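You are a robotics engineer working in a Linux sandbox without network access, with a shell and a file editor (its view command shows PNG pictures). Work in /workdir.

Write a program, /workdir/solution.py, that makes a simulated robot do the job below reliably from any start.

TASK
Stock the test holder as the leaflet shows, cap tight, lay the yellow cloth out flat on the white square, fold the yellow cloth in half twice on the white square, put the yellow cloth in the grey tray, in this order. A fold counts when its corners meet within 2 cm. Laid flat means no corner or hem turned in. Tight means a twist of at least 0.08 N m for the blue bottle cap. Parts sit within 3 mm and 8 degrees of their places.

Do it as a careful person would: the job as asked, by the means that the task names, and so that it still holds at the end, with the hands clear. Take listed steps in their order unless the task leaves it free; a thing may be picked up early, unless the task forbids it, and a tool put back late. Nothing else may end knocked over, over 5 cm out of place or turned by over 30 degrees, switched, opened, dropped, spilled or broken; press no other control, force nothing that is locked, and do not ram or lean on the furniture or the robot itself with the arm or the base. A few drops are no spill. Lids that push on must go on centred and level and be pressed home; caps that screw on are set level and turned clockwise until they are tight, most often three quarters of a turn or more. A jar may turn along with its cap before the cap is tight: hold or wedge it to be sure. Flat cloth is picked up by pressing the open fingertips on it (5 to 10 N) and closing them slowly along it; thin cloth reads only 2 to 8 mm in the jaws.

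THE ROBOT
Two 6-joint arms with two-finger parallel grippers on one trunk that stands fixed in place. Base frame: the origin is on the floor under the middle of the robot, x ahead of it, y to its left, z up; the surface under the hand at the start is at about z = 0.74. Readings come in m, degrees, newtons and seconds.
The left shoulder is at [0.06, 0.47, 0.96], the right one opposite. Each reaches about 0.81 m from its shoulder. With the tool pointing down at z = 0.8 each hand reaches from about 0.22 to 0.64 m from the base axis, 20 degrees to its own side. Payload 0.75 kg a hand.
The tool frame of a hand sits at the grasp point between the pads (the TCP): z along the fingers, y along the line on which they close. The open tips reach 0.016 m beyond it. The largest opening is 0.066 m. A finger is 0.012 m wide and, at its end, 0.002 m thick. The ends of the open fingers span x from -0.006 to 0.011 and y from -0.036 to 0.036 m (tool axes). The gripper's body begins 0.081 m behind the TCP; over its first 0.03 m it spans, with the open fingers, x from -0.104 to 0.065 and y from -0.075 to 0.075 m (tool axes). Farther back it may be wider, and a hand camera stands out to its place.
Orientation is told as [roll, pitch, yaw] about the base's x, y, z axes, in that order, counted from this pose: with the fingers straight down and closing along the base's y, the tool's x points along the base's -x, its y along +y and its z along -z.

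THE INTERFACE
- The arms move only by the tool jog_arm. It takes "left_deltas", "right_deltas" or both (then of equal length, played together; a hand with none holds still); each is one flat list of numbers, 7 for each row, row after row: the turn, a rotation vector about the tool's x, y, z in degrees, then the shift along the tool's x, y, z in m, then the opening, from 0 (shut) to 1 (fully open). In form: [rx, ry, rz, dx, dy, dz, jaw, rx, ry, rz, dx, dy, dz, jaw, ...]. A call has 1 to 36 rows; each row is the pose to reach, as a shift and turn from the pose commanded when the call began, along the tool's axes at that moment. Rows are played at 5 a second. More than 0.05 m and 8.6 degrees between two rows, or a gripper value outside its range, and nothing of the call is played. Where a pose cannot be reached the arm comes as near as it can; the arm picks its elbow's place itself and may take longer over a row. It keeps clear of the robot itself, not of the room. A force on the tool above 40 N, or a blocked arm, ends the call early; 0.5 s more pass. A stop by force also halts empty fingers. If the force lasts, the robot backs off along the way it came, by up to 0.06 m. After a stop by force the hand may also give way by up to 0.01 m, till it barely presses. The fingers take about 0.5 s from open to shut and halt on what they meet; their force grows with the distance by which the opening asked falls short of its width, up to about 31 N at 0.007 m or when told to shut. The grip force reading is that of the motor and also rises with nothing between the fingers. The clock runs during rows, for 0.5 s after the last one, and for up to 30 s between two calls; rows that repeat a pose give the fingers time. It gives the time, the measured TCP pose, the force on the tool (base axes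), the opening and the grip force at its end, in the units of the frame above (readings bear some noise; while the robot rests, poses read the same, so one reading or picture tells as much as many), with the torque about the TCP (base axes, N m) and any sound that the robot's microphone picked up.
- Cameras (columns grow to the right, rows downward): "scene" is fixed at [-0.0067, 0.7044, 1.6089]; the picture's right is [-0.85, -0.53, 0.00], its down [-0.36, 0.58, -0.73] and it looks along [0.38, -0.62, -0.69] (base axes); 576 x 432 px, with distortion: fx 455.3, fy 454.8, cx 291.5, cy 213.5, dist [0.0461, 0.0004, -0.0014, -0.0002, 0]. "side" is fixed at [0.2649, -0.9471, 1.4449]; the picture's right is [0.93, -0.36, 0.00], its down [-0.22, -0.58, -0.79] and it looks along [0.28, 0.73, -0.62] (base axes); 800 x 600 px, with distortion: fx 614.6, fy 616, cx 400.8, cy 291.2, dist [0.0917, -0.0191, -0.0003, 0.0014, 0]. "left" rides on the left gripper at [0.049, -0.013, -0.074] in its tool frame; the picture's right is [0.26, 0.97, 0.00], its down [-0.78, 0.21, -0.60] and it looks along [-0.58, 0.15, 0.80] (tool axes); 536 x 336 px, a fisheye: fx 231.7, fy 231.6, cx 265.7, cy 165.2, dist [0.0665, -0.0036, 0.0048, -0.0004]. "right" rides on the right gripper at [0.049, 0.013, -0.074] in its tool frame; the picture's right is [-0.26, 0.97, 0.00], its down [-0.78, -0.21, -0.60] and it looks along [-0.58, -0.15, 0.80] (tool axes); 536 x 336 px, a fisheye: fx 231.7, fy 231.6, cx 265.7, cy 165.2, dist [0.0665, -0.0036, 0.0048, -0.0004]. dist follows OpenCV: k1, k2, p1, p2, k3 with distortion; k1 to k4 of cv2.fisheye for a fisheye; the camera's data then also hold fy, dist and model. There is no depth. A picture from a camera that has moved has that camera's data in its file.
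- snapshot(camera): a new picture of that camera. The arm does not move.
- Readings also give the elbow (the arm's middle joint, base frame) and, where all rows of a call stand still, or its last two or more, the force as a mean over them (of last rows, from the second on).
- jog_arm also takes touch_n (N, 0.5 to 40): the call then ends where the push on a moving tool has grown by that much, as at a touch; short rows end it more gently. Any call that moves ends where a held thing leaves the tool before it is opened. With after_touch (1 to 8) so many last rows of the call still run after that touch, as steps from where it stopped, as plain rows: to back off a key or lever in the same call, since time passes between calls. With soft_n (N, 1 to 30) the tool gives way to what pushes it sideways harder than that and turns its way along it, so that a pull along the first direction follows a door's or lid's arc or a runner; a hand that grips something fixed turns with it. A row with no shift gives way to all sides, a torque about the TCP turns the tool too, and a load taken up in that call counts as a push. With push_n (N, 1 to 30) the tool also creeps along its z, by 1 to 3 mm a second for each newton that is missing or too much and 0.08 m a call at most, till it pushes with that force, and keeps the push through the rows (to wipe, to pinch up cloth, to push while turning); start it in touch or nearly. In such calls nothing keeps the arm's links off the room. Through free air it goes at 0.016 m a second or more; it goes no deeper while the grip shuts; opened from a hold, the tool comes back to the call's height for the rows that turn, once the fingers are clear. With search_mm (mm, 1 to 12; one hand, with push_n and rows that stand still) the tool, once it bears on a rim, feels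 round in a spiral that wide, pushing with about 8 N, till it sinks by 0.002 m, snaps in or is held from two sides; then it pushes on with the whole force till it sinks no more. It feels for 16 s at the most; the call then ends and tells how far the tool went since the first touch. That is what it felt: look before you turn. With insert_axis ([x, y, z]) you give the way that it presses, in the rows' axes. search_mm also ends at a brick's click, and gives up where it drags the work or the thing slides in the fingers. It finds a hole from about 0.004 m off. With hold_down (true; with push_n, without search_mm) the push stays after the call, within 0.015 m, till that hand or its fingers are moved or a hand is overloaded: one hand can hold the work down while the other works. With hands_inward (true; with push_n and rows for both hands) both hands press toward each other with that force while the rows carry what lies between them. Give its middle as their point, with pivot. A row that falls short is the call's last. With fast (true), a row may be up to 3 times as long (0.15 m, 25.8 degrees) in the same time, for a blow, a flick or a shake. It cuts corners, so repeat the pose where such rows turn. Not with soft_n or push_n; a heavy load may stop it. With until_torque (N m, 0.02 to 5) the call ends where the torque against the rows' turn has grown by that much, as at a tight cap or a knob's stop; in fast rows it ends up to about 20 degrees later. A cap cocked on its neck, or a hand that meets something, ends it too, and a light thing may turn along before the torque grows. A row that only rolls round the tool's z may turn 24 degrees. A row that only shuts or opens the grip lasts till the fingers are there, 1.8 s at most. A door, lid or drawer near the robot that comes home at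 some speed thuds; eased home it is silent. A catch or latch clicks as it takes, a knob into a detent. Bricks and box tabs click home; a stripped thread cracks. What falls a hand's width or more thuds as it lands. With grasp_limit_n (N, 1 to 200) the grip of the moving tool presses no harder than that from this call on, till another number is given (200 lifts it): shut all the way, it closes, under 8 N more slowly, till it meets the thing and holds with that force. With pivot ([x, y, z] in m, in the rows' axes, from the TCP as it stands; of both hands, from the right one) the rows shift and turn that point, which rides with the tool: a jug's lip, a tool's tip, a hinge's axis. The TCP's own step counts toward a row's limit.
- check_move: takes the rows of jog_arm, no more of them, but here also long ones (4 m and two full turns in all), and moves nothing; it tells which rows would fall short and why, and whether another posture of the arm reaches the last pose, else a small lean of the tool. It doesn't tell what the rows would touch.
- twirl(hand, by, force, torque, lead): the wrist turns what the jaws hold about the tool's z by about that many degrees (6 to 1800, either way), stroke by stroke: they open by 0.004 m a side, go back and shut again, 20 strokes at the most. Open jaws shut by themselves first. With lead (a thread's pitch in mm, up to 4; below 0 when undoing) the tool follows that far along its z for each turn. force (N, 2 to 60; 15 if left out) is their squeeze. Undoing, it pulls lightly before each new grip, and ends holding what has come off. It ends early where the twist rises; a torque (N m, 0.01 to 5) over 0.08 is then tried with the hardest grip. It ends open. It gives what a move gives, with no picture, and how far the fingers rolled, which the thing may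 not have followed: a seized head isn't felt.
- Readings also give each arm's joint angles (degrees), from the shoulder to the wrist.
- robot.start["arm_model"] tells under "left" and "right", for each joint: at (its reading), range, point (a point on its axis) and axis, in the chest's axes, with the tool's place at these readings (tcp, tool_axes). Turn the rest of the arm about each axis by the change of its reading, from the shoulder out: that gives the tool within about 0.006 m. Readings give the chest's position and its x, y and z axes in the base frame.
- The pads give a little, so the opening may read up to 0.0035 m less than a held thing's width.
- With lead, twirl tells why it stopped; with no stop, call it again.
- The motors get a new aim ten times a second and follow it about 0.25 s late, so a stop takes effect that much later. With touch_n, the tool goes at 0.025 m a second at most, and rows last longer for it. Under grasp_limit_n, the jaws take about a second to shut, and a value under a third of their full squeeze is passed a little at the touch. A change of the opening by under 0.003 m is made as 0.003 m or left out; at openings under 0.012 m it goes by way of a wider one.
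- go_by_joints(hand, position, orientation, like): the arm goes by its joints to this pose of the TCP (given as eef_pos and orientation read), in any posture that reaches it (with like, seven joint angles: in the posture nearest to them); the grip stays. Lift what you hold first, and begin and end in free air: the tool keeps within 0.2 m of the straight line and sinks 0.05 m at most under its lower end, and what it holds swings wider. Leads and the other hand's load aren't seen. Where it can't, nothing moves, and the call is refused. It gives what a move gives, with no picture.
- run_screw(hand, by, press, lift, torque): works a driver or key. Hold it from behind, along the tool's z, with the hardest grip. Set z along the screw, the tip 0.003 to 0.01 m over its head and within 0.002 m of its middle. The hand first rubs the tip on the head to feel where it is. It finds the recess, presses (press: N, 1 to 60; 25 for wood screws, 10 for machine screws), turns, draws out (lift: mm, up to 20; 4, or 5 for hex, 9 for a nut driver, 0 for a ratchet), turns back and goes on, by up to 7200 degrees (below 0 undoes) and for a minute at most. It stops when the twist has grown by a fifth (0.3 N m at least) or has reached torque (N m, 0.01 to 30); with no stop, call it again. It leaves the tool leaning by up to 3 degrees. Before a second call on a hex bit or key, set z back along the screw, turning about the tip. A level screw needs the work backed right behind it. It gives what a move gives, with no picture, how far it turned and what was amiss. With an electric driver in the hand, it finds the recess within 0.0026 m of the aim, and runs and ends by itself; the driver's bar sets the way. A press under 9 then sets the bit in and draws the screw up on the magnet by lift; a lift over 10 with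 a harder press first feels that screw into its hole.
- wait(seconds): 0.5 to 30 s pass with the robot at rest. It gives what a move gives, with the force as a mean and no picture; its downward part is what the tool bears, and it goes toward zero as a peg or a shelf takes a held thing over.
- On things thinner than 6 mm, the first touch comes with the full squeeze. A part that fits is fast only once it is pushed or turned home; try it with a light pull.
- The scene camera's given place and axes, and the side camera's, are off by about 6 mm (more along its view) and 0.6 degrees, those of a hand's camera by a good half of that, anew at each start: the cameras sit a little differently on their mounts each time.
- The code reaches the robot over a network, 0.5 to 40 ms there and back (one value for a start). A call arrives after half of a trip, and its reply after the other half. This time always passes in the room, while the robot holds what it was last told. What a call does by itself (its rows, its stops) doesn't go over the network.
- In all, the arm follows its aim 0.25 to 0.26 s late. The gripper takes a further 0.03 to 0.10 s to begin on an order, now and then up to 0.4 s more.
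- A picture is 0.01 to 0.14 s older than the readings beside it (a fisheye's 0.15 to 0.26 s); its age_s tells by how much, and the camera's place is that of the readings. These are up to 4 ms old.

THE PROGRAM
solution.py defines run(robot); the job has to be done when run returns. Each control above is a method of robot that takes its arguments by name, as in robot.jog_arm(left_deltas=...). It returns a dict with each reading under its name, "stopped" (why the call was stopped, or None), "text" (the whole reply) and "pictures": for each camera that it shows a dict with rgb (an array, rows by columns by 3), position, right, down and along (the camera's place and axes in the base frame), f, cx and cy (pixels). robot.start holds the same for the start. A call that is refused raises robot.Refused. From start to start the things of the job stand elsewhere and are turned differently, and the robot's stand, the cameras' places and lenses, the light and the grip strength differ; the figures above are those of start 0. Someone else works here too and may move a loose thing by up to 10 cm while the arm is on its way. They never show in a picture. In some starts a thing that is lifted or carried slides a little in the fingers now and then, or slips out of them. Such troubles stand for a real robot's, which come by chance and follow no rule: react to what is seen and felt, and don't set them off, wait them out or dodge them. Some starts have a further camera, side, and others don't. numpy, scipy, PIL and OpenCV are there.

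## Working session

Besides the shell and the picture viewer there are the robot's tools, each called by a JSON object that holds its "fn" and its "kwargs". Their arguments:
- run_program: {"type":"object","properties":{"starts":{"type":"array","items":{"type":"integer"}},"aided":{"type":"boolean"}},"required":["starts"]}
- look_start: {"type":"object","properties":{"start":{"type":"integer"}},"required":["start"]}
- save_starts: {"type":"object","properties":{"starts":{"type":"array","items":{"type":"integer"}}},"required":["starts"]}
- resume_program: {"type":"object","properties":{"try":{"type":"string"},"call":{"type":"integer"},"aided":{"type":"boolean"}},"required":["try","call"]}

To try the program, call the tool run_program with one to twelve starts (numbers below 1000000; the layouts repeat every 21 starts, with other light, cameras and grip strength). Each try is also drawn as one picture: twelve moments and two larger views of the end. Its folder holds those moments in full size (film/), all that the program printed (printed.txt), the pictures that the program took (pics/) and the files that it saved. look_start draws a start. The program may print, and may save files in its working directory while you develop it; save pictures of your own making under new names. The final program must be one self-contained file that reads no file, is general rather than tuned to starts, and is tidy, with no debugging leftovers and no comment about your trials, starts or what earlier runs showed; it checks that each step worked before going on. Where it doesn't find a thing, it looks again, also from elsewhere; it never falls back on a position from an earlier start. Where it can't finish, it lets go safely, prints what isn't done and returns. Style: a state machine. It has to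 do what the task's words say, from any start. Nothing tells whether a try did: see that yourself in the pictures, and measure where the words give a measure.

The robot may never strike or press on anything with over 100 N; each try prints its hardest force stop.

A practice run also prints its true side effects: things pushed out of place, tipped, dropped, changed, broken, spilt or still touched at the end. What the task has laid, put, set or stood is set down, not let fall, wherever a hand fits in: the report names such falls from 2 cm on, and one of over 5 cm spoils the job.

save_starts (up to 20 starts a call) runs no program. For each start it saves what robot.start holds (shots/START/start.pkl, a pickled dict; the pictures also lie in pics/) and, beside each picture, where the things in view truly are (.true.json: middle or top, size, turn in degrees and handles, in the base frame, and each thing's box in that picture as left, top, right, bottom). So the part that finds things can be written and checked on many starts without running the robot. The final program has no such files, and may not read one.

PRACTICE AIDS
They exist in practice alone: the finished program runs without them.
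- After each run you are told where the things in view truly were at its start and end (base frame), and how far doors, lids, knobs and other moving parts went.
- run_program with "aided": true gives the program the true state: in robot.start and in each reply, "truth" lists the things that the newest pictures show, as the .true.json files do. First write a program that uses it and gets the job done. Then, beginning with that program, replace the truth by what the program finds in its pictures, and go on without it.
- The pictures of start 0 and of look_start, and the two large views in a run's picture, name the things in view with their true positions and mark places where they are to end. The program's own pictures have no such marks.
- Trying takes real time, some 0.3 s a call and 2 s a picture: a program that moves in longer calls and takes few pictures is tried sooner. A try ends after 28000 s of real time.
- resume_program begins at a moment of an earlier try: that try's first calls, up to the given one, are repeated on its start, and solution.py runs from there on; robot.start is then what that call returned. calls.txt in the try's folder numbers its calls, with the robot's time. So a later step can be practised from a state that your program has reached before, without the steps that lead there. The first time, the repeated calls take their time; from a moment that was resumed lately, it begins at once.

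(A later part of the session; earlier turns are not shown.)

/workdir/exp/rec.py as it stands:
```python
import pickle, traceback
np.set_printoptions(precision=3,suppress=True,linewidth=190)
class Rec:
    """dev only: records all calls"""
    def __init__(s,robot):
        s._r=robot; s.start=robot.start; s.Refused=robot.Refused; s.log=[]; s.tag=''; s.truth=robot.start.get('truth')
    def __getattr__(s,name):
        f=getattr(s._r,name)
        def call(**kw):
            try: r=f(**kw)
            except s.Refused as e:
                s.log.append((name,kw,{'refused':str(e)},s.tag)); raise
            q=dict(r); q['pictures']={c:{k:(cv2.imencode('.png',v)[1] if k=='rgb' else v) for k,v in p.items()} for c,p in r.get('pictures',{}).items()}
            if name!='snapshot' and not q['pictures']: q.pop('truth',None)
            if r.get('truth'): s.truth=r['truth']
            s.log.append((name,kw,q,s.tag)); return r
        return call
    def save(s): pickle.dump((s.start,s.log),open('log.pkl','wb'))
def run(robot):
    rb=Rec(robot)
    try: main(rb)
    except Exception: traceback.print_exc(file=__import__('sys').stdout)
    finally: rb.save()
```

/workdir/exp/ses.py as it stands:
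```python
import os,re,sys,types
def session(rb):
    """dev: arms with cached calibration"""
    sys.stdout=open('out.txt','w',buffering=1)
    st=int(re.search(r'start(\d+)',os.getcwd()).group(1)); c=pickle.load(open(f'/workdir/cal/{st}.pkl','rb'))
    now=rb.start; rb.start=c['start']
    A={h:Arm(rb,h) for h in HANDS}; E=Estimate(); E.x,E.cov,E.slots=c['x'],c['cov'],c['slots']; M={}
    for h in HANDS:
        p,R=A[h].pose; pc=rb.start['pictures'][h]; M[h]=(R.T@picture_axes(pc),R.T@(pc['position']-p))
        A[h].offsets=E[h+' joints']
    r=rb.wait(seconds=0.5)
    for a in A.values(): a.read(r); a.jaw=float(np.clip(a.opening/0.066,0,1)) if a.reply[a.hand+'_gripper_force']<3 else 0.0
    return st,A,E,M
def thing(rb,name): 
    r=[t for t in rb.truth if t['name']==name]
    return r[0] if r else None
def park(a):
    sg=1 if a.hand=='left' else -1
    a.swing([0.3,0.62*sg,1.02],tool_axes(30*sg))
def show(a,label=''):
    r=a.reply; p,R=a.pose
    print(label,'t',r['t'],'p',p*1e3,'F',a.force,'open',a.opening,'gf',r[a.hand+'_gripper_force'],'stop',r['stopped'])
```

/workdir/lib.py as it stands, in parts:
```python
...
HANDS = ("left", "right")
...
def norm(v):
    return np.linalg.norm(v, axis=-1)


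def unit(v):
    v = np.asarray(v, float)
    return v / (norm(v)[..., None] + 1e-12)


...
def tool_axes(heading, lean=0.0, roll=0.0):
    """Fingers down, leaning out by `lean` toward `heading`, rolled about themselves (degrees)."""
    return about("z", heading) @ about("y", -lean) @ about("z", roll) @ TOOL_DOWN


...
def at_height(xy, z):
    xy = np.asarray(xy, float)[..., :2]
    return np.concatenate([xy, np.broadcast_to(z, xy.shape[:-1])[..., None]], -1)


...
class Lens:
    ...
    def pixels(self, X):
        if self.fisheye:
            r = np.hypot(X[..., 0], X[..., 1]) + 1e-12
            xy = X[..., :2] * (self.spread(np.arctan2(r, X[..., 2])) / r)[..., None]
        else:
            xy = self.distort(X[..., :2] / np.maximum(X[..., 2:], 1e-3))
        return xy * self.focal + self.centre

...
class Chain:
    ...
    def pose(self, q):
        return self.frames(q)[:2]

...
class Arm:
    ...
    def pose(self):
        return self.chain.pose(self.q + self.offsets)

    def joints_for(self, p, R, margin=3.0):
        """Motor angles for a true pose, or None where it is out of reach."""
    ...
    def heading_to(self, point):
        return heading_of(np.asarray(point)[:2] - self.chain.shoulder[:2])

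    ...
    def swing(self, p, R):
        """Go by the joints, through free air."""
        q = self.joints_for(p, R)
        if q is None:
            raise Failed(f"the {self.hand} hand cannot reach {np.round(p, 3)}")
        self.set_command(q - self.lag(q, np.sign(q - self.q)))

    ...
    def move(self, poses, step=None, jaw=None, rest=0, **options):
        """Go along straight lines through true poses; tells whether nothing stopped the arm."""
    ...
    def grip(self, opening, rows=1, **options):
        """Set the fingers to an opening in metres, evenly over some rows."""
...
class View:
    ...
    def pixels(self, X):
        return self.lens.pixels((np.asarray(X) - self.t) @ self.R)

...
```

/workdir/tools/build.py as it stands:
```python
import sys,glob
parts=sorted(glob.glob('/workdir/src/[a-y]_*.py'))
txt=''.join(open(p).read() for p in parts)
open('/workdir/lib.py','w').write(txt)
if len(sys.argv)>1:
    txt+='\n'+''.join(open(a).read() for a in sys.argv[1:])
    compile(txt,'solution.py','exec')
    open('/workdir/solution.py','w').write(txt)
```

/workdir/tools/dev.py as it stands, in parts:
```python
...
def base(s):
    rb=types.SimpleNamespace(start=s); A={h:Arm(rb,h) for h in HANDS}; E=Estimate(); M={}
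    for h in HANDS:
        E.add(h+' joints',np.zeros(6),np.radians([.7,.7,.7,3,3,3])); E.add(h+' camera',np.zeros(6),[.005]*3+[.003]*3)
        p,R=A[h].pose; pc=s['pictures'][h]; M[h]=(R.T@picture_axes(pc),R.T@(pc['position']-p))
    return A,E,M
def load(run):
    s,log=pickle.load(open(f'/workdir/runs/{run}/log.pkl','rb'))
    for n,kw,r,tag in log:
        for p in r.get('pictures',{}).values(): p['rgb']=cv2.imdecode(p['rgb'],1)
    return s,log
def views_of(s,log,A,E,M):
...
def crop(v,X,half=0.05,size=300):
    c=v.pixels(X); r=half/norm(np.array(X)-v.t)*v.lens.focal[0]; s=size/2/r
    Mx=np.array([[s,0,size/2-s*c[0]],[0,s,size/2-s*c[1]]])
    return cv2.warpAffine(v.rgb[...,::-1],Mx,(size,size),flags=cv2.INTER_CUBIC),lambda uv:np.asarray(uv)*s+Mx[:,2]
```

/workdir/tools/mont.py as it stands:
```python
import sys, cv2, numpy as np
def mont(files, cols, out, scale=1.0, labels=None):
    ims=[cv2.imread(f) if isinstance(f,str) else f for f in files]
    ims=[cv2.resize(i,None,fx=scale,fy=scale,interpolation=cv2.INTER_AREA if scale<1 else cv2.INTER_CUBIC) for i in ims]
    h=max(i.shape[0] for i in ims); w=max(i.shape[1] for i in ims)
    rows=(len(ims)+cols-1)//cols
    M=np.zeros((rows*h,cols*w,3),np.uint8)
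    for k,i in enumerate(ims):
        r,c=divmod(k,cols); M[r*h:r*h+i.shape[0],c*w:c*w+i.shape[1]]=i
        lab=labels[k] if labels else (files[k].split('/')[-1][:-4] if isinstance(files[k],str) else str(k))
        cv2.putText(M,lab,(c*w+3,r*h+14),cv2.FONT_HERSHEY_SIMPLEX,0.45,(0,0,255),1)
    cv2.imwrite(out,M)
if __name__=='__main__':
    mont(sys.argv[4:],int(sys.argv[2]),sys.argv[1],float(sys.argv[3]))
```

{"fn": "run_program", "kwargs": {"starts": [21,3,26], "aided": true}}

```text
start 21: the program ran to its end; ended at 30 s after 23 calls; force stops 0; side effects: none; picture: runs/007_start21/film.png
truly, at the start (base frame, m): cleaner bottle middle [0.593, -0.317, 0.776], turned -40.0 degrees; black loupe middle [0.453, -0.145, 0.755], turned -119.0 degrees; orange brush middle [0.541, -0.136, 0.745], turned 144.0 degrees; green test cell middle [0.695, -0.495, 0.765], turned -111.0 degrees; green test cell middle [0.622, -0.463, 0.765], turned 171.0 degrees; green test cell middle [0.623, -0.372, 0.765], turned 175.0 degrees; blue bottle cap middle [0.637, -0.125, 0.747], turned -19.0 degrees; yellow cloth middle [0.479, -0.274, 0.762], its own corners [[0.45, -0.192, 0.741], [0.409, -0.285, 0.741], [0.429, -0.374, 0.742], [0.56, -0.272, 0.741]], 30% lying open; white square top [0.485, 0.04, 0.74], turned -90.0 degrees; grey tray top [0.406, -0.491, 0.743], turned -81.0 degrees; grey tray middle [0.406, -0.491, 0.751], turned -81.0 degrees; silver power switch middle [0.355, -0.636, 0.757], turned -90.0 degrees; green safe speaker middle [0.397, -0.636, 0.756], turned -90.0 degrees; silver power switch middle [0.355, -0.672, 0.757], turned -90.0 degrees; green safe speaker middle [0.397, -0.672, 0.756], turned -90.0 degrees; white parts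 board middle [0.375, -0.69, 0.747], turned -90.0 degrees
truly, at the end (base frame, m): cleaner bottle middle [0.593, -0.317, 0.776], turned -40.0 degrees; black loupe middle [0.453, -0.145, 0.755], turned -119.0 degrees; orange brush middle [0.541, -0.136, 0.745], turned 144.0 degrees; green test cell middle [0.695, -0.495, 0.765], turned -111.0 degrees; green test cell middle [0.622, -0.463, 0.765], turned 171.0 degrees; green test cell middle [0.623, -0.372, 0.765], turned 175.0 degrees; blue bottle cap middle [0.637, -0.125, 0.747], turned -19.0 degrees; yellow cloth middle [0.461, 0.002, 0.755], its own corners [[0.428, 0.034, 0.741], [0.457, -0.049, 0.75], [0.454, -0.095, 0.741], [0.492, 0.06, 0.741]], 26% lying open; white square top [0.485, 0.04, 0.74], turned -90.0 degrees; grey tray top [0.406, -0.491, 0.743], turned -81.0 degrees; silver power switch middle [0.355, -0.636, 0.757], turned -90.0 degrees; silver power switch middle [0.355, -0.672, 0.757], turned -90.0 degrees; silver power switch middle [0.355, -0.708, 0.757], turned -90.0 degrees; green safe speaker middle [0.397, -0.636, 0.756], turned -90.0 degrees; green safe speaker middle [0.397, -0.672, 0.756], turned -90.0 degrees; white parts board middle [0.375, -0.69, 0.747], turned -90.0 degrees

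start 3: the program ran to its end; ended at 31 s after 23 calls; force stops 0; side effects: none; picture: runs/007_start3/film.png
truly, at the start (base frame, m): cleaner bottle middle [0.45, -0.081, 0.776], turned -176.0 degrees; black loupe middle [0.512, -0.114, 0.755], turned 139.0 degrees; orange brush middle [0.586, -0.102, 0.745], turned 160.0 degrees; green test cell middle [0.583, -0.276, 0.765], turned -158.0 degrees; green test cell middle [0.673, -0.412, 0.765], turned 40.0 degrees; green test cell middle [0.497, -0.253, 0.765], turned -17.0 degrees; blue bottle cap middle [0.584, -0.194, 0.747], turned -2.0 degrees; yellow cloth middle [0.344, -0.179, 0.759], its own corners [[0.311, -0.104, 0.741], [0.269, -0.196, 0.741], [0.311, -0.248, 0.742], [0.42, -0.181, 0.741]], 27% lying open; white square top [0.435, 0.09, 0.74], turned -90.0 degrees; grey tray top [0.382, -0.415, 0.743], turned -89.0 degrees; grey tray middle [0.382, -0.415, 0.751], turned -89.0 degrees; green safe speaker middle [0.347, -0.586, 0.756], turned -90.0 degrees; silver power switch middle [0.305, -0.586, 0.757], turned -90.0 degrees; green safe speaker middle [0.347, -0.622, 0.756], turned -90.0 degrees; silver power switch middle [0.305, -0.622, 0.757], turned -90.0 degrees; green safe speaker middle [0.347, -0.658, 0.756], turned -90.0 degrees
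truly, at the end (base frame, m): black loupe middle [0.512, -0.114, 0.755], turned 139.0 degrees; orange brush middle [0.586, -0.102, 0.745], turned 160.0 degrees; green test cell middle [0.583, -0.276, 0.765], turned -158.0 degrees; green test cell middle [0.673, -0.412, 0.765], turned 40.0 degrees; green test cell middle [0.497, -0.253, 0.765], turned -17.0 degrees; blue bottle cap middle [0.584, -0.194, 0.747], turned -2.0 degrees; yellow cloth middle [0.405, 0.053, 0.757], its own corners [[0.349, 0.07, 0.741], [0.367, -0.03, 0.741], [0.401, -0.012, 0.741], [0.48, 0.069, 0.741]], 21% lying open; white square top [0.435, 0.09, 0.74], turned -90.0 degrees; grey tray top [0.382, -0.415, 0.743], turned -89.0 degrees; silver power switch middle [0.305, -0.622, 0.757], turned -90.0 degrees; silver power switch middle [0.305, -0.586, 0.757], turned -90.0 degrees; silver power switch middle [0.305, -0.658, 0.757], turned -90.0 degrees; green safe speaker middle [0.347, -0.622, 0.756], turned -90.0 degrees; green safe speaker middle [0.347, -0.586, 0.756], turned -90.0 degrees; green safe speaker middle [0.347, -0.658, 0.756], turned -90.0 degrees; silver power switch middle [0.305, -0.694, 0.757], turned -90.0 degrees

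start 26: the program ran to its end; ended at 35 s after 23 calls; force stops 0; side effects: none; picture: runs/007_start26/film.png
truly, at the start (base frame, m): cleaner bottle middle [0.637, -0.376, 0.776], turned -72.0 degrees; black loupe middle [0.616, -0.499, 0.755], turned 135.0 degrees; orange brush middle [0.564, -0.127, 0.745], turned -179.0 degrees; green test cell middle [0.54, -0.357, 0.765], turned 7.0 degrees; green test cell middle [0.657, -0.323, 0.765], turned 22.0 degrees; green test cell middle [0.514, -0.209, 0.765], turned 102.0 degrees; blue bottle cap middle [0.66, -0.197, 0.747], turned -155.0 degrees; yellow cloth middle [0.39, -0.141, 0.76], its own corners [[0.358, -0.048, 0.741], [0.304, -0.153, 0.748], [0.351, -0.224, 0.741], [0.462, -0.125, 0.741]], 32% lying open; white square top [0.435, 0.09, 0.74], turned -90.0 degrees; grey tray top [0.355, -0.458, 0.743], turned -93.0 degrees; grey tray middle [0.355, -0.458, 0.751], turned -93.0 degrees; silver power switch middle [0.305, -0.586, 0.757], turned -90.0 degrees; green safe speaker middle [0.347, -0.586, 0.756], turned -90.0 degrees; silver power switch middle [0.305, -0.622, 0.757], turned -90.0 degrees; green safe speaker middle [0.347, -0.622, 0.756], turned -90.0 degrees; white parts board middle [0.325, -0.64, 0.747], turned -90.0 degrees
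truly, at the end (base frame, m): cleaner bottle middle [0.637, -0.376, 0.776], turned -72.0 degrees; black loupe middle [0.616, -0.499, 0.755], turned 135.0 degrees; orange brush middle [0.564, -0.127, 0.745], turned -179.0 degrees; green test cell middle [0.54, -0.357, 0.765], turned 7.0 degrees; green test cell middle [0.657, -0.323, 0.765], turned 22.0 degrees; green test cell middle [0.514, -0.209, 0.765], turned 102.0 degrees; blue bottle cap middle [0.66, -0.197, 0.747], turned -155.0 degrees; yellow cloth middle [0.403, 0.059, 0.758], its own corners [[0.346, 0.126, 0.741], [0.365, 0.018, 0.741], [0.41, -0.03, 0.741], [0.446, 0.116, 0.741]], 22% lying open; white square top [0.435, 0.09, 0.74], turned -90.0 degrees; grey tray top [0.355, -0.458, 0.743], turned -93.0 degrees; silver power switch middle [0.305, -0.622, 0.757], turned -90.0 degrees; silver power switch middle [0.305, -0.586, 0.757], turned -90.0 degrees; silver power switch middle [0.305, -0.658, 0.757], turned -90.0 degrees; green safe speaker middle [0.347, -0.622, 0.756], turned -90.0 degrees; green safe speaker middle [0.347, -0.586, 0.756], turned -90.0 degrees; green safe speaker middle [0.347, -0.658, 0.756], turned -90.0 degrees
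```

```bash
cd /workdir && cat runs/007_start21/out.txt | cut -c1-700; cat runs/007_start21/printed.txt; ls runs/007_start21/pics; python3 tools/mont.py view/a.png 4 0.62 runs/007_start21/pics/*.png runs/007_start3/pics/*.png
```

```text
  cloth (0.3, 0.798, [[0.45, -0.192, 0.741], [0.409, -0.285, 0.741], [0.429, -0.374, 0.742], [0.56, -0.272, 0.741]])
down t 9.0 p [ 478.462 -273.127  770.616] F [1.2 0.1 1.7] open 0.066 gf 0.0 stop None
push t 10.1 p [ 478.148 -274.245  761.873] F [-0.57  0.38  3.31] open 0.066 gf 0.1 stop None
t: 10.1
left_eef_pos: [0.3128, 0.618, 1.0174]
left_orientation: [-3.7, -3.5, 34.7]
left_wrist_force: [3.6, 0.6, 1.4]
left_mean force: [4.13, 1.77, 1.11]
left_torque: [-0.01, 0.09, 0.06]
left_opening: 0.066
left_gripper_force: 0.1
left_joint angles: [-32.8, -14.2, 0.0, 113.6, 3.6, 77.0, 1.1]
left_elbow: [0.0468, 0.462, 1.265]
right_eef_pos: [0.4795, -0.2741, 0.7594]
right_orientation: [-2.9, -8.1, 31.5]
right_wrist_force: [-1.8, -1.7, 4.5]
right_mean force: [-0.57, 0.38, 3.31]
right_torque: [0.01, 0.14, -0.01]
right_opening: 0.066
right_gripper_force: 0.1
right_joint angles: [25.9, 35.4, 0.0, 99.8, -3.5, 36.5, -2.7]
right_elbow: [0.2601, -0.3731, 1.1703]
right joints allow a turn about the tool's z of: [180.0, -170.0]
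chest position: [-0.0001, 0.0001, 0.9599]
chest axes: [[1.0, 0.0, 0.0001], [0.0, 1.0, 0.0], [-0.0001, 0.0, 1.0]]
shut t 13.4 p [ 479.293 -270.608  761.735] F [-3.84 -0.42  8.7 ] open 0.0034 gf 33.6 stop None
t: 13.4
left_eef_pos: [0.3125, 0.618, 1.0173]
left_orientation: [-3.7, -3.5, 34.8]
left_wrist_force: [3.8, 1.4, 1.5]
left_mean force: [3.87, 1.56, 0.93]
left_torque: [-0.01, 0.06, 0.05]
left_opening: 0.066
left_gripper_force: 0.1
left_joint angles: [-32.8, -14.2, 0.0, 113.6, 3.7, 77.0, 1.1]
left_elbow: [0.0468, 0.4609, 1.265]
right_eef_pos: [0.4805, -0.2705, 0.7593]
right_orientation: [-2.7, -8.5, 31.6]
right_wrist_force: [-5.6, -0.2, 8.7]
right_mean force: [-3.84, -0.42, 8.7]
right_torque: [0.04, 0.01, -0.01]
right_opening: 0.0034
right_gripper_force: 33.6
right_joint angles: [26.2, 35.7, 0.0, 99.4, -3.1, 36.3, -2.9]
right_elbow: [0.26, -0.3711, 1.169]
right joints allow a turn about the tool's z of: [180.0, -170.0]
chest position: [-0.0002, 0.0002, 0.9599]
chest axes: [[1.0, 0.0, 0.0001], [0.0, 1.0, -0.0001], [-0.0001, 0.0001, 1.0]]
up t 17.9 p [ 478.297 -275.425 1080.327] F [-8.4 -2.7 -4.4] open 0.0034 gf 32.5 stop None
  cloth (0.21, 1.106, [[0.446, -0.248, 0.982], [0.431, -0.338, 1.014], [0.448, -0.369, 1.066], [0.533, -0.242, 1.015]])
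over t 21.5 p [453.657   1.402 998.126] F [-8.3 -9.  -3.8] open 0.0034 gf 32.9 stop None
  cloth (0.2, 1.025, [[0.431, 0.028, 0.896], [0.446, -0.061, 0.915], [0.452, -0.092, 0.958], [0.495, 0.055, 0.948]])
low t 24.5 p [455.864   0.19  770.753] F [-0.9 -0.1  3.8] open 0.0034 gf 32.7 stop None
  cloth (0.21, 0.798, [[0.431, 0.029, 0.741], [0.443, -0.064, 0.745], [0.453, -0.09, 0.741], [0.495, 0.053, 0.741]])
  cloth (0.26, 0.785, [[0.428, 0.034, 0.741], [0.457, -0.049, 0.75], [0.454, -0.095, 0.741], [0.492, 0.06, 0.741]])
  cloth (0.26, 0.785, [[0.428, 0.034, 0.741], [0.457, -0.049, 0.75], [0.454, -0.095, 0.741], [0.492, 0.06, 0.741]])
000_left.json
000_left.png
000_right.json
000_right.png
000_scene.json
000_scene.png
000_side.json
000_side.png
005_scene.json
005_scene.png
013_side.json
013_side.png
014_scene.json
014_scene.png
015_right.json
015_right.png
017_scene.json
017_scene.png
019_scene.json
019_scene.png
022_right.json
022_right.png
025_side.json
025_side.png
026_scene.json
026_scene.png
```

View /workdir/view/a.png

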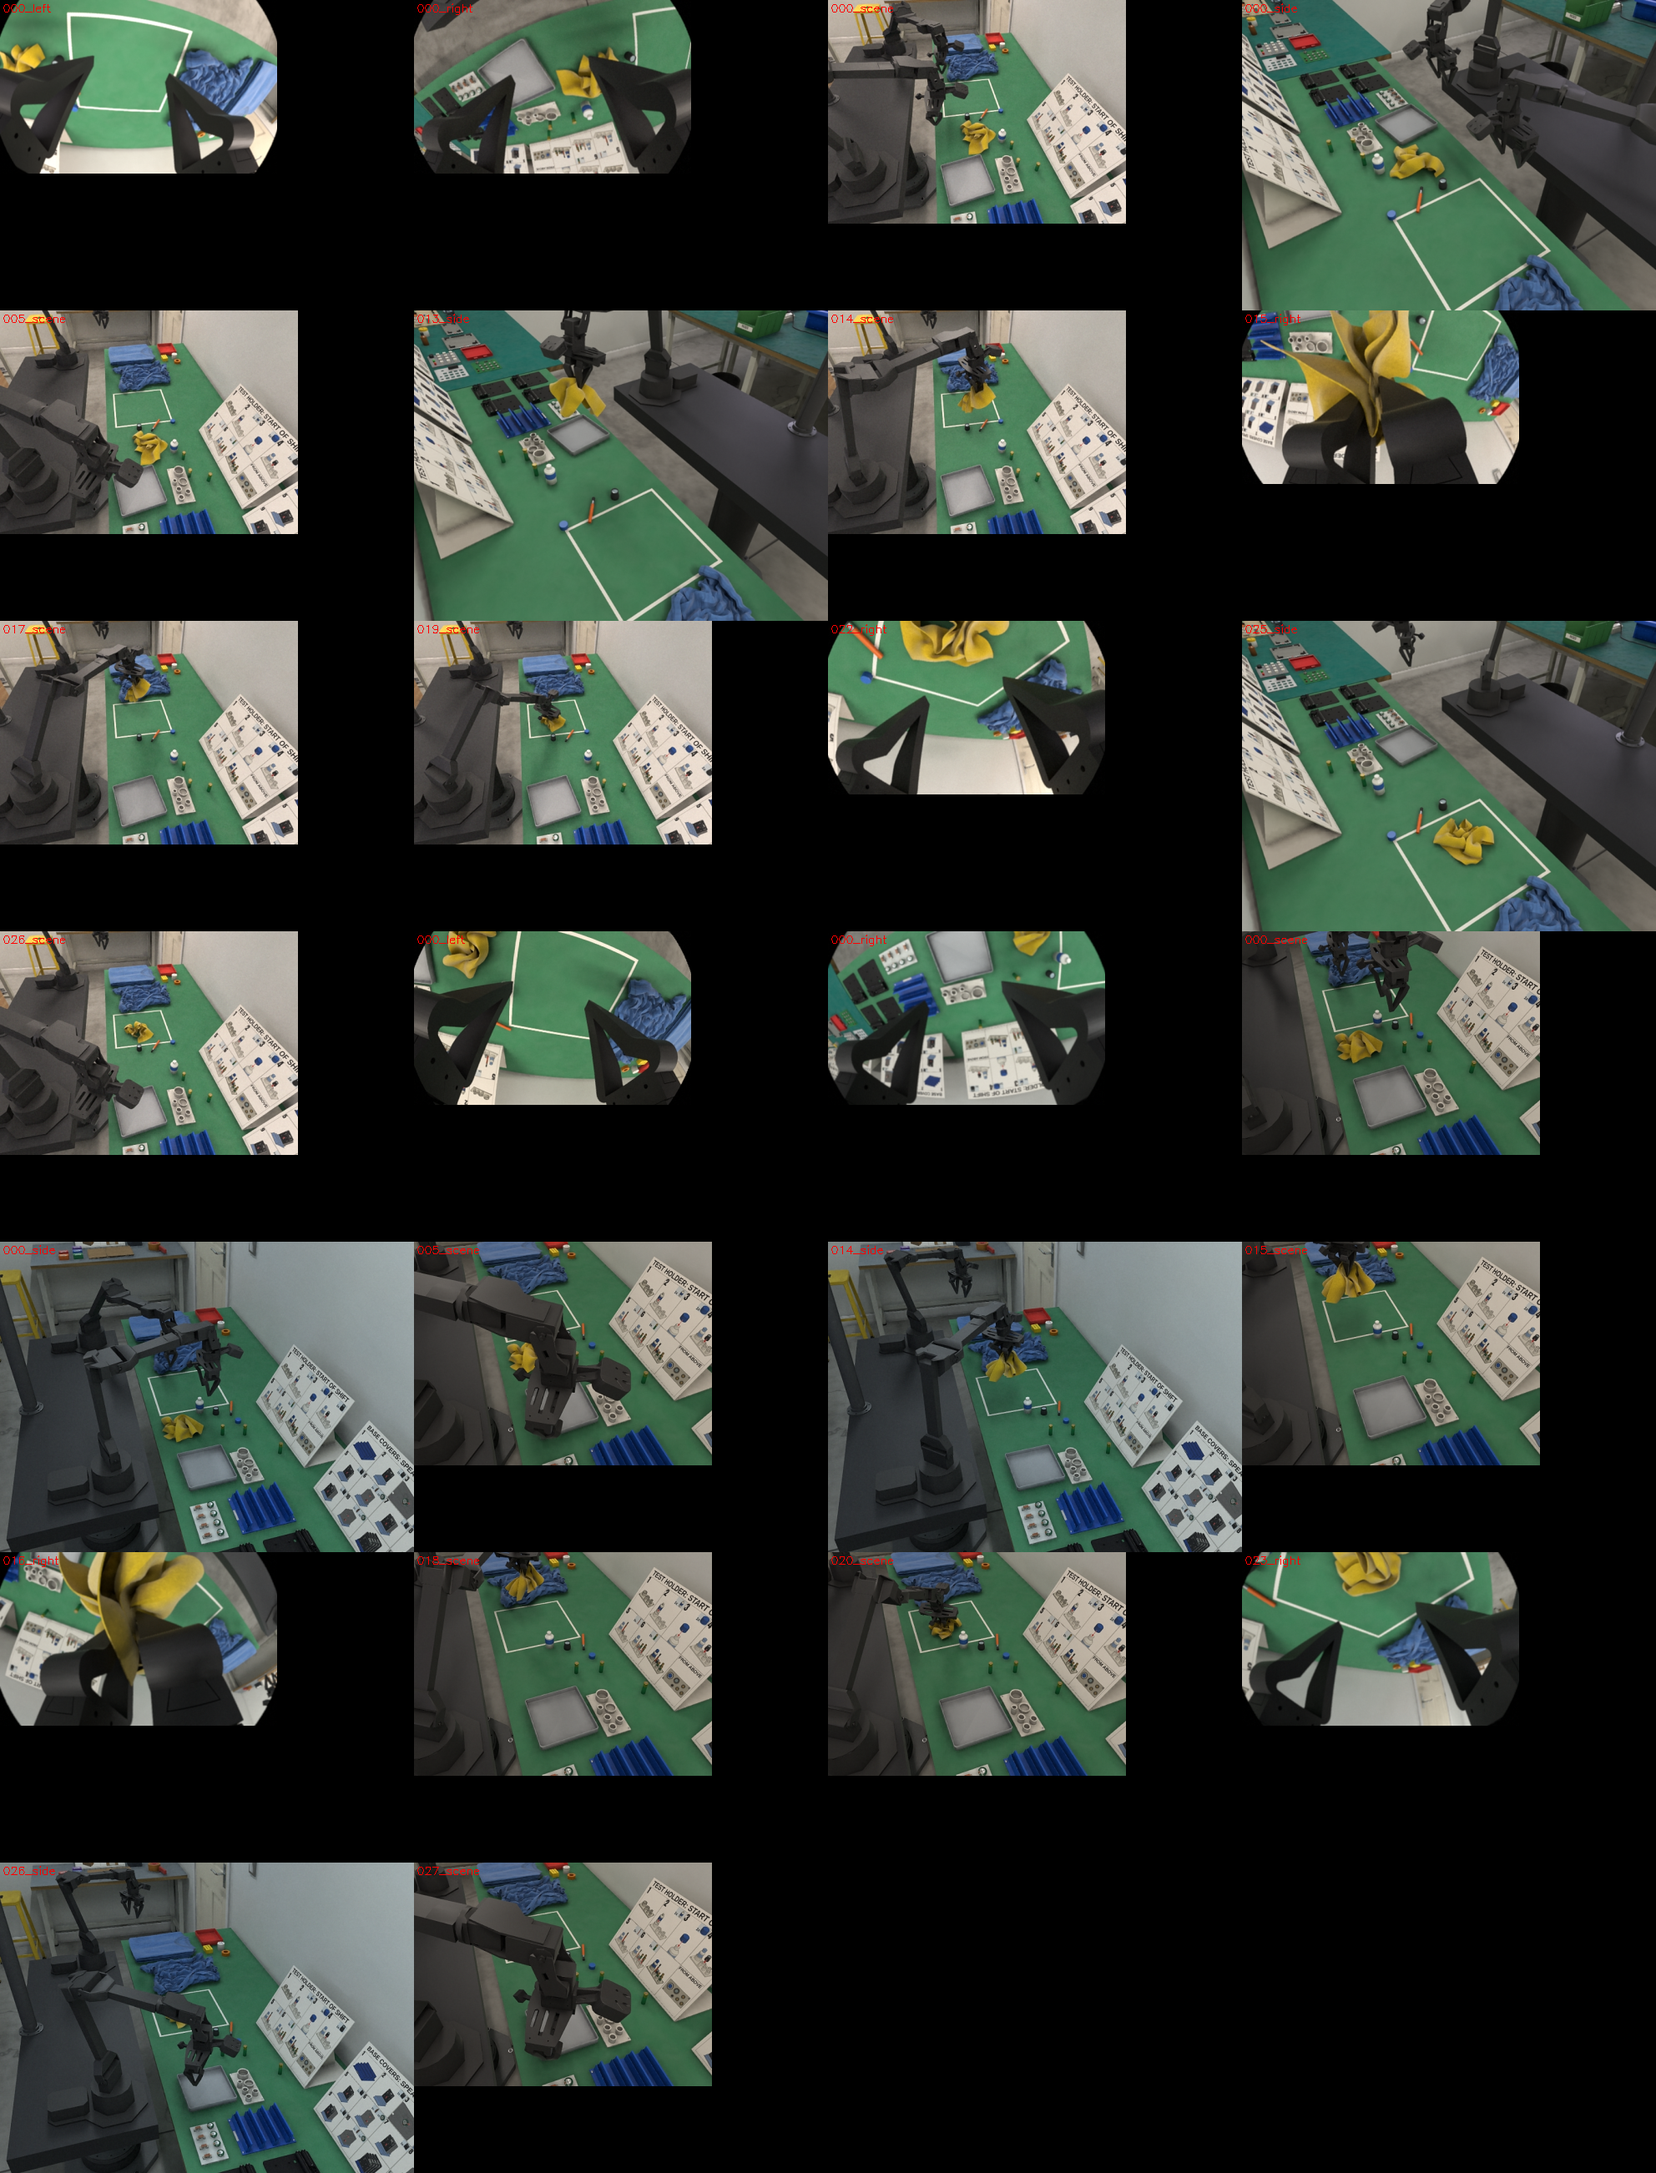

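```bash
cd /workdir && cat >> exp/ses.py <<'E'
def park(a):
    sg=1 if a.hand=='left' else -1
    a.swing([0.16,0.72*sg,1.0],tool_axes(68*sg))
def best_lean(a,pts,roll=0,lo=0,heading=None):
    for ln in range(lo,66,3):
        if all(a.joints_for(p,tool_axes(a.heading_to(p) if heading is None else heading,ln,roll),margin=5) is not None for p in pts): return ln
def cloth(rb,cams=('scene',),label=''):
    for c in cams: rb.snapshot(camera=c)
    c=thing(rb,'yellow cloth')
    if c:
        C=np.array(c['own_corners']); print('  cloth',label,c['lies_open'],c['top_z'],C.tolist(),'sides',norm(C-np.roll(C,-1,0)),'diag',norm(C[:2]-C[2:]))
    return c
E
cat > exp/e2.py <<'E'
def main(rb):
    st,A,E,M=session(rb); sq=np.array(thing(rb,'white square')['top'])
    for a in A.values(): park(a)
    c=cloth(rb); X=np.array(c['centre']); C=np.array(c['own_corners']); a=A['right']
    k=1; P=C[k]+unit(at_height(X-C[k],0))*0.015
    R=tool_axes(a.heading_to(P),8)
    a.swing(at_height(P,0.88),R); a.move([(at_height(P,0.765),R)],step=0.02); show(a,'down')
    a.grip(0.066,rows=3,push_n=6); show(a,'push')
    a.grip(0.0,rows=8,push_n=6); show(a,'shut')
    a.move([(at_height(X,0.95),R),(at_height(X,1.15),tool_axes(a.heading_to(P),30))],step=0.03); show(a,'up'); cloth(rb,('side','scene',a.hand))
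    T=sq+[-0.03,0,0]
    R=tool_axes(a.heading_to(T),35)
    a.move([(at_height(T+[0,0.08,0],1.1),R)],step=0.03); show(a,'over'); cloth(rb)
    a.move([(at_height(T+[0,0.07,0],1.0),R),(at_height(T+[-0.1,-0.12,0],0.77),tool_axes(a.heading_to(T),10))],step=0.02); show(a,'low'); cloth(rb)
    a.grip(0.066,rows=2); a.move([(at_height(a.pose[0],0.9),a.pose[1])]);  park(a); cloth(rb,('side','scene'))
E
python3 tools/build.py exp/rec.py exp/ses.py exp/e2.py
cat > tools/cl.py <<'E'
"""montage of crops round the cloth in all snapshots of runs: cl.py out cols size half run..."""
import sys; sys.path.insert(0,'/workdir/tools')
from dev import *
import re
def cal_views(run):
    s,log=load(run); st=int(re.search(r'start(\d+)',run).group(1)); c=pickle.load(open(f'/workdir/cal/{st}.pkl','rb'))
    A,E,M=base(c['start']); E.x,E.cov,E.slots=c['x'],c['cov'],c['slots']
    for h in HANDS: A[h].offsets=E[h+' joints']
    return views_of(s,log,A,E,M)
if __name__=='__main__':
    ims=[];L=[]
    for run in sys.argv[5:]:
        for v in cal_views(run):
            c=[t for t in v.truth or [] if t['name']=='yellow cloth']
            if not c: continue
            c=c[0]; im,f=crop(v,np.array(c['centre']),float(sys.argv[4]),int(sys.argv[3]))
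            for k,p in enumerate(c['own_corners']): cv2.circle(im,tuple(int(a) for a in f(v.pixels(np.array(p)))),2,[(0,0,255),(255,0,0),(255,0,255),(255,255,255)][k],-1)
            ims.append(im); L.append(f"{run[9:]} {v.k} {v.name} {c['lies_open']}")
    mont(ims,int(sys.argv[2]),sys.argv[1],labels=L)
E
```

```text
(no output)
```

{"fn": "run_program", "kwargs": {"starts": [21,26], "aided": true}}

```text
start 21: the program ran to its end; ended at 19 s after 13 calls; force stops 0; side effects: wj wipe is still touched; picture: runs/008_start21/film.png
truly, at the start (base frame, m): cleaner bottle middle [0.593, -0.317, 0.776], turned -40.0 degrees; black loupe middle [0.453, -0.145, 0.755], turned -119.0 degrees; orange brush middle [0.541, -0.136, 0.745], turned 144.0 degrees; green test cell middle [0.695, -0.495, 0.765], turned -111.0 degrees; green test cell middle [0.622, -0.463, 0.765], turned 171.0 degrees; green test cell middle [0.623, -0.372, 0.765], turned 175.0 degrees; blue bottle cap middle [0.637, -0.125, 0.747], turned -19.0 degrees; yellow cloth middle [0.479, -0.274, 0.762], its own corners [[0.45, -0.192, 0.741], [0.409, -0.285, 0.741], [0.429, -0.374, 0.742], [0.56, -0.272, 0.741]], 30% lying open; white square top [0.485, 0.04, 0.74], turned -90.0 degrees; grey tray top [0.406, -0.491, 0.743], turned -81.0 degrees; grey tray middle [0.406, -0.491, 0.751], turned -81.0 degrees; silver power switch middle [0.355, -0.636, 0.757], turned -90.0 degrees; green safe speaker middle [0.397, -0.636, 0.756], turned -90.0 degrees; silver power switch middle [0.355, -0.672, 0.757], turned -90.0 degrees; green safe speaker middle [0.397, -0.672, 0.756], turned -90.0 degrees; white parts board middle [0.375, -0.69, 0.747], turned -90.0 degrees
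truly, at the end (base frame, m): cleaner bottle middle [0.593, -0.317, 0.776], turned -40.0 degrees; black loupe middle [0.453, -0.145, 0.755], turned -119.0 degrees; orange brush middle [0.541, -0.136, 0.745], turned 144.0 degrees; green test cell middle [0.695, -0.495, 0.765], turned -111.0 degrees; green test cell middle [0.622, -0.463, 0.765], turned 171.0 degrees; green test cell middle [0.623, -0.372, 0.765], turned 175.0 degrees; blue bottle cap middle [0.637, -0.125, 0.747], turned -19.0 degrees; yellow cloth middle [0.503, -0.263, 1.006], its own corners [[0.444, -0.263, 0.961], [0.482, -0.28, 1.13], [0.456, -0.291, 0.949], [0.522, -0.245, 0.853]], 19% lying open; white square top [0.485, 0.04, 0.74], turned -90.0 degrees; grey tray top [0.406, -0.491, 0.743], turned -81.0 degrees; folded blue t-shirt middle [0.503, 0.686, 0.769], turned -89.0 degrees; folded blue t-shirt middle [0.509, 0.693, 0.75], turned -91.0 degrees

start 26: the program ran to its end; ended at 20 s after 13 calls; force stops 0; side effects: wj wipe is still touched; picture: runs/008_start26/film.png
truly, at the start (base frame, m): cleaner bottle middle [0.637, -0.376, 0.776], turned -72.0 degrees; black loupe middle [0.616, -0.499, 0.755], turned 135.0 degrees; orange brush middle [0.564, -0.127, 0.745], turned -179.0 degrees; green test cell middle [0.54, -0.357, 0.765], turned 7.0 degrees; green test cell middle [0.657, -0.323, 0.765], turned 22.0 degrees; green test cell middle [0.514, -0.209, 0.765], turned 102.0 degrees; blue bottle cap middle [0.66, -0.197, 0.747], turned -155.0 degrees; yellow cloth middle [0.39, -0.141, 0.76], its own corners [[0.358, -0.048, 0.741], [0.304, -0.153, 0.748], [0.351, -0.224, 0.741], [0.462, -0.125, 0.741]], 32% lying open; white square top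 [0.435, 0.09, 0.74], turned -90.0 degrees; grey tray top [0.355, -0.458, 0.743], turned -93.0 degrees; grey tray middle [0.355, -0.458, 0.751], turned -93.0 degrees; silver power switch middle [0.305, -0.586, 0.757], turned -90.0 degrees; green safe speaker middle [0.347, -0.586, 0.756], turned -90.0 degrees; silver power switch middle [0.305, -0.622, 0.757], turned -90.0 degrees; green safe speaker middle [0.347, -0.622, 0.756], turned -90.0 degrees; white parts board middle [0.325, -0.64, 0.747], turned -90.0 degrees
truly, at the end (base frame, m): cleaner bottle middle [0.637, -0.376, 0.776], turned -72.0 degrees; black loupe middle [0.616, -0.499, 0.755], turned 135.0 degrees; orange brush middle [0.564, -0.127, 0.745], turned -179.0 degrees; green test cell middle [0.54, -0.357, 0.765], turned 7.0 degrees; green test cell middle [0.657, -0.323, 0.765], turned 22.0 degrees; green test cell middle [0.514, -0.209, 0.765], turned 102.0 degrees; blue bottle cap middle [0.66, -0.197, 0.747], turned -155.0 degrees; yellow cloth middle [0.404, -0.113, 0.99], its own corners [[0.399, -0.112, 0.94], [0.386, -0.142, 1.129], [0.351, -0.111, 0.919], [0.434, -0.094, 0.842]], 18% lying open; white square top [0.435, 0.09, 0.74], turned -90.0 degrees; grey tray top [0.355, -0.458, 0.743], turned -93.0 degrees; folded blue t-shirt middle [0.454, 0.736, 0.769], turned -89.0 degrees; folded blue t-shirt middle [0.459, 0.742, 0.75], turned -91.0 degrees
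```

```bash
cd /workdir && cat runs/008_start*/out.txt | cut -c1-400; python3 tools/cl.py view/a.png 8 200 0.2 008_start21 008_start26
```

```text
  cloth  0.3 0.798 [[0.45, -0.192, 0.741], [0.409, -0.285, 0.741], [0.429, -0.374, 0.742], [0.56, -0.272, 0.741]] sides [0.102 0.091 0.166 0.136] diag [0.183 0.152]
down t 11.0 p [ 422.352 -282.52   765.904] F [1.3 0.  1.3] open 0.066 gf 0.0 stop None
push t 12.1 p [ 421.701 -282.979  758.734] F [-1.25 -0.6   4.5 ] open 0.066 gf 0.1 stop None
shut t 15.2 p [ 423.236 -284.821  758.723] F [-2.52 -2.89  8.62] open 0.0015 gf 27.1 stop None
up t 19.3 p [ 478.087 -274.633 1149.405] F [ 0.1 -0.1 -2.8] open 0.0015 gf 26.5 stop None
  cloth  0.19 1.157 [[0.444, -0.263, 0.961], [0.482, -0.28, 1.13], [0.456, -0.291, 0.949], [0.522, -0.245, 0.853]] sides [0.174 0.183 0.125 0.134] diag [0.033 0.282]
Traceback (most recent call last):
  File "solution.py", line 579, in run
    try: main(rb)
         ~~~~^^^^
  File "solution.py", line 628, in main
    a.move([(at_height(T+[0,0.08,0],1.1),R)],step=0.03); show(a,'over'); cloth(rb)
    ~~~~~~^^^^^^^^^^^^^^^^^^^^^^^^^^^^^^^^^^^^^^^^^^^^^
  File "solution.py", line 350, in move
    raise Failed(f"the {self.hand} hand has no straight way to {np.round(poses[-1][0], 3)}")
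<run_path>.Failed: the right hand has no straight way to [0.455 0.12  1.1  ]
  cloth  0.32 0.804 [[0.358, -0.048, 0.741], [0.304, -0.153, 0.748], [0.351, -0.224, 0.741], [0.462, -0.125, 0.741]] sides [0.118 0.085 0.149 0.129] diag [0.176 0.161]
down t 11.8 p [ 318.151 -150.913  765.687] F [0.8 0.7 2.1] open 0.066 gf 0.0 stop None
push t 12.9 p [ 318.244 -151.235  758.293] F [-0.25  0.41  3.18] open 0.066 gf 0.1 stop None
shut t 16.0 p [ 322.882 -153.336  758.093] F [-0.64 -3.32  8.06] open 0.0019 gf 33.1 stop None
up t 20.1 p [ 388.861 -140.761 1149.057] F [ 0.3  0.  -2.8] open 0.0019 gf 32.7 stop None
  cloth  0.18 1.15 [[0.398, -0.113, 0.94], [0.386, -0.142, 1.129], [0.351, -0.11, 0.919], [0.434, -0.094, 0.842]] sides [0.192 0.215 0.114 0.106] diag [0.052 0.295]
Traceback (most recent call last):
  File "solution.py", line 579, in run
    try: main(rb)
         ~~~~^^^^
  File "solution.py", line 628, in main
    a.move([(at_height(T+[0,0.08,0],1.1),R)],step=0.03); show(a,'over'); cloth(rb)
    ~~~~~~^^^^^^^^^^^^^^^^^^^^^^^^^^^^^^^^^^^^^^^^^^^^^
  File "solution.py", line 350, in move
    raise Failed(f"the {self.hand} hand has no straight way to {np.round(poses[-1][0], 3)}")
<run_path>.Failed: the right hand has no straight way to [0.405 0.17  1.1  ]
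```

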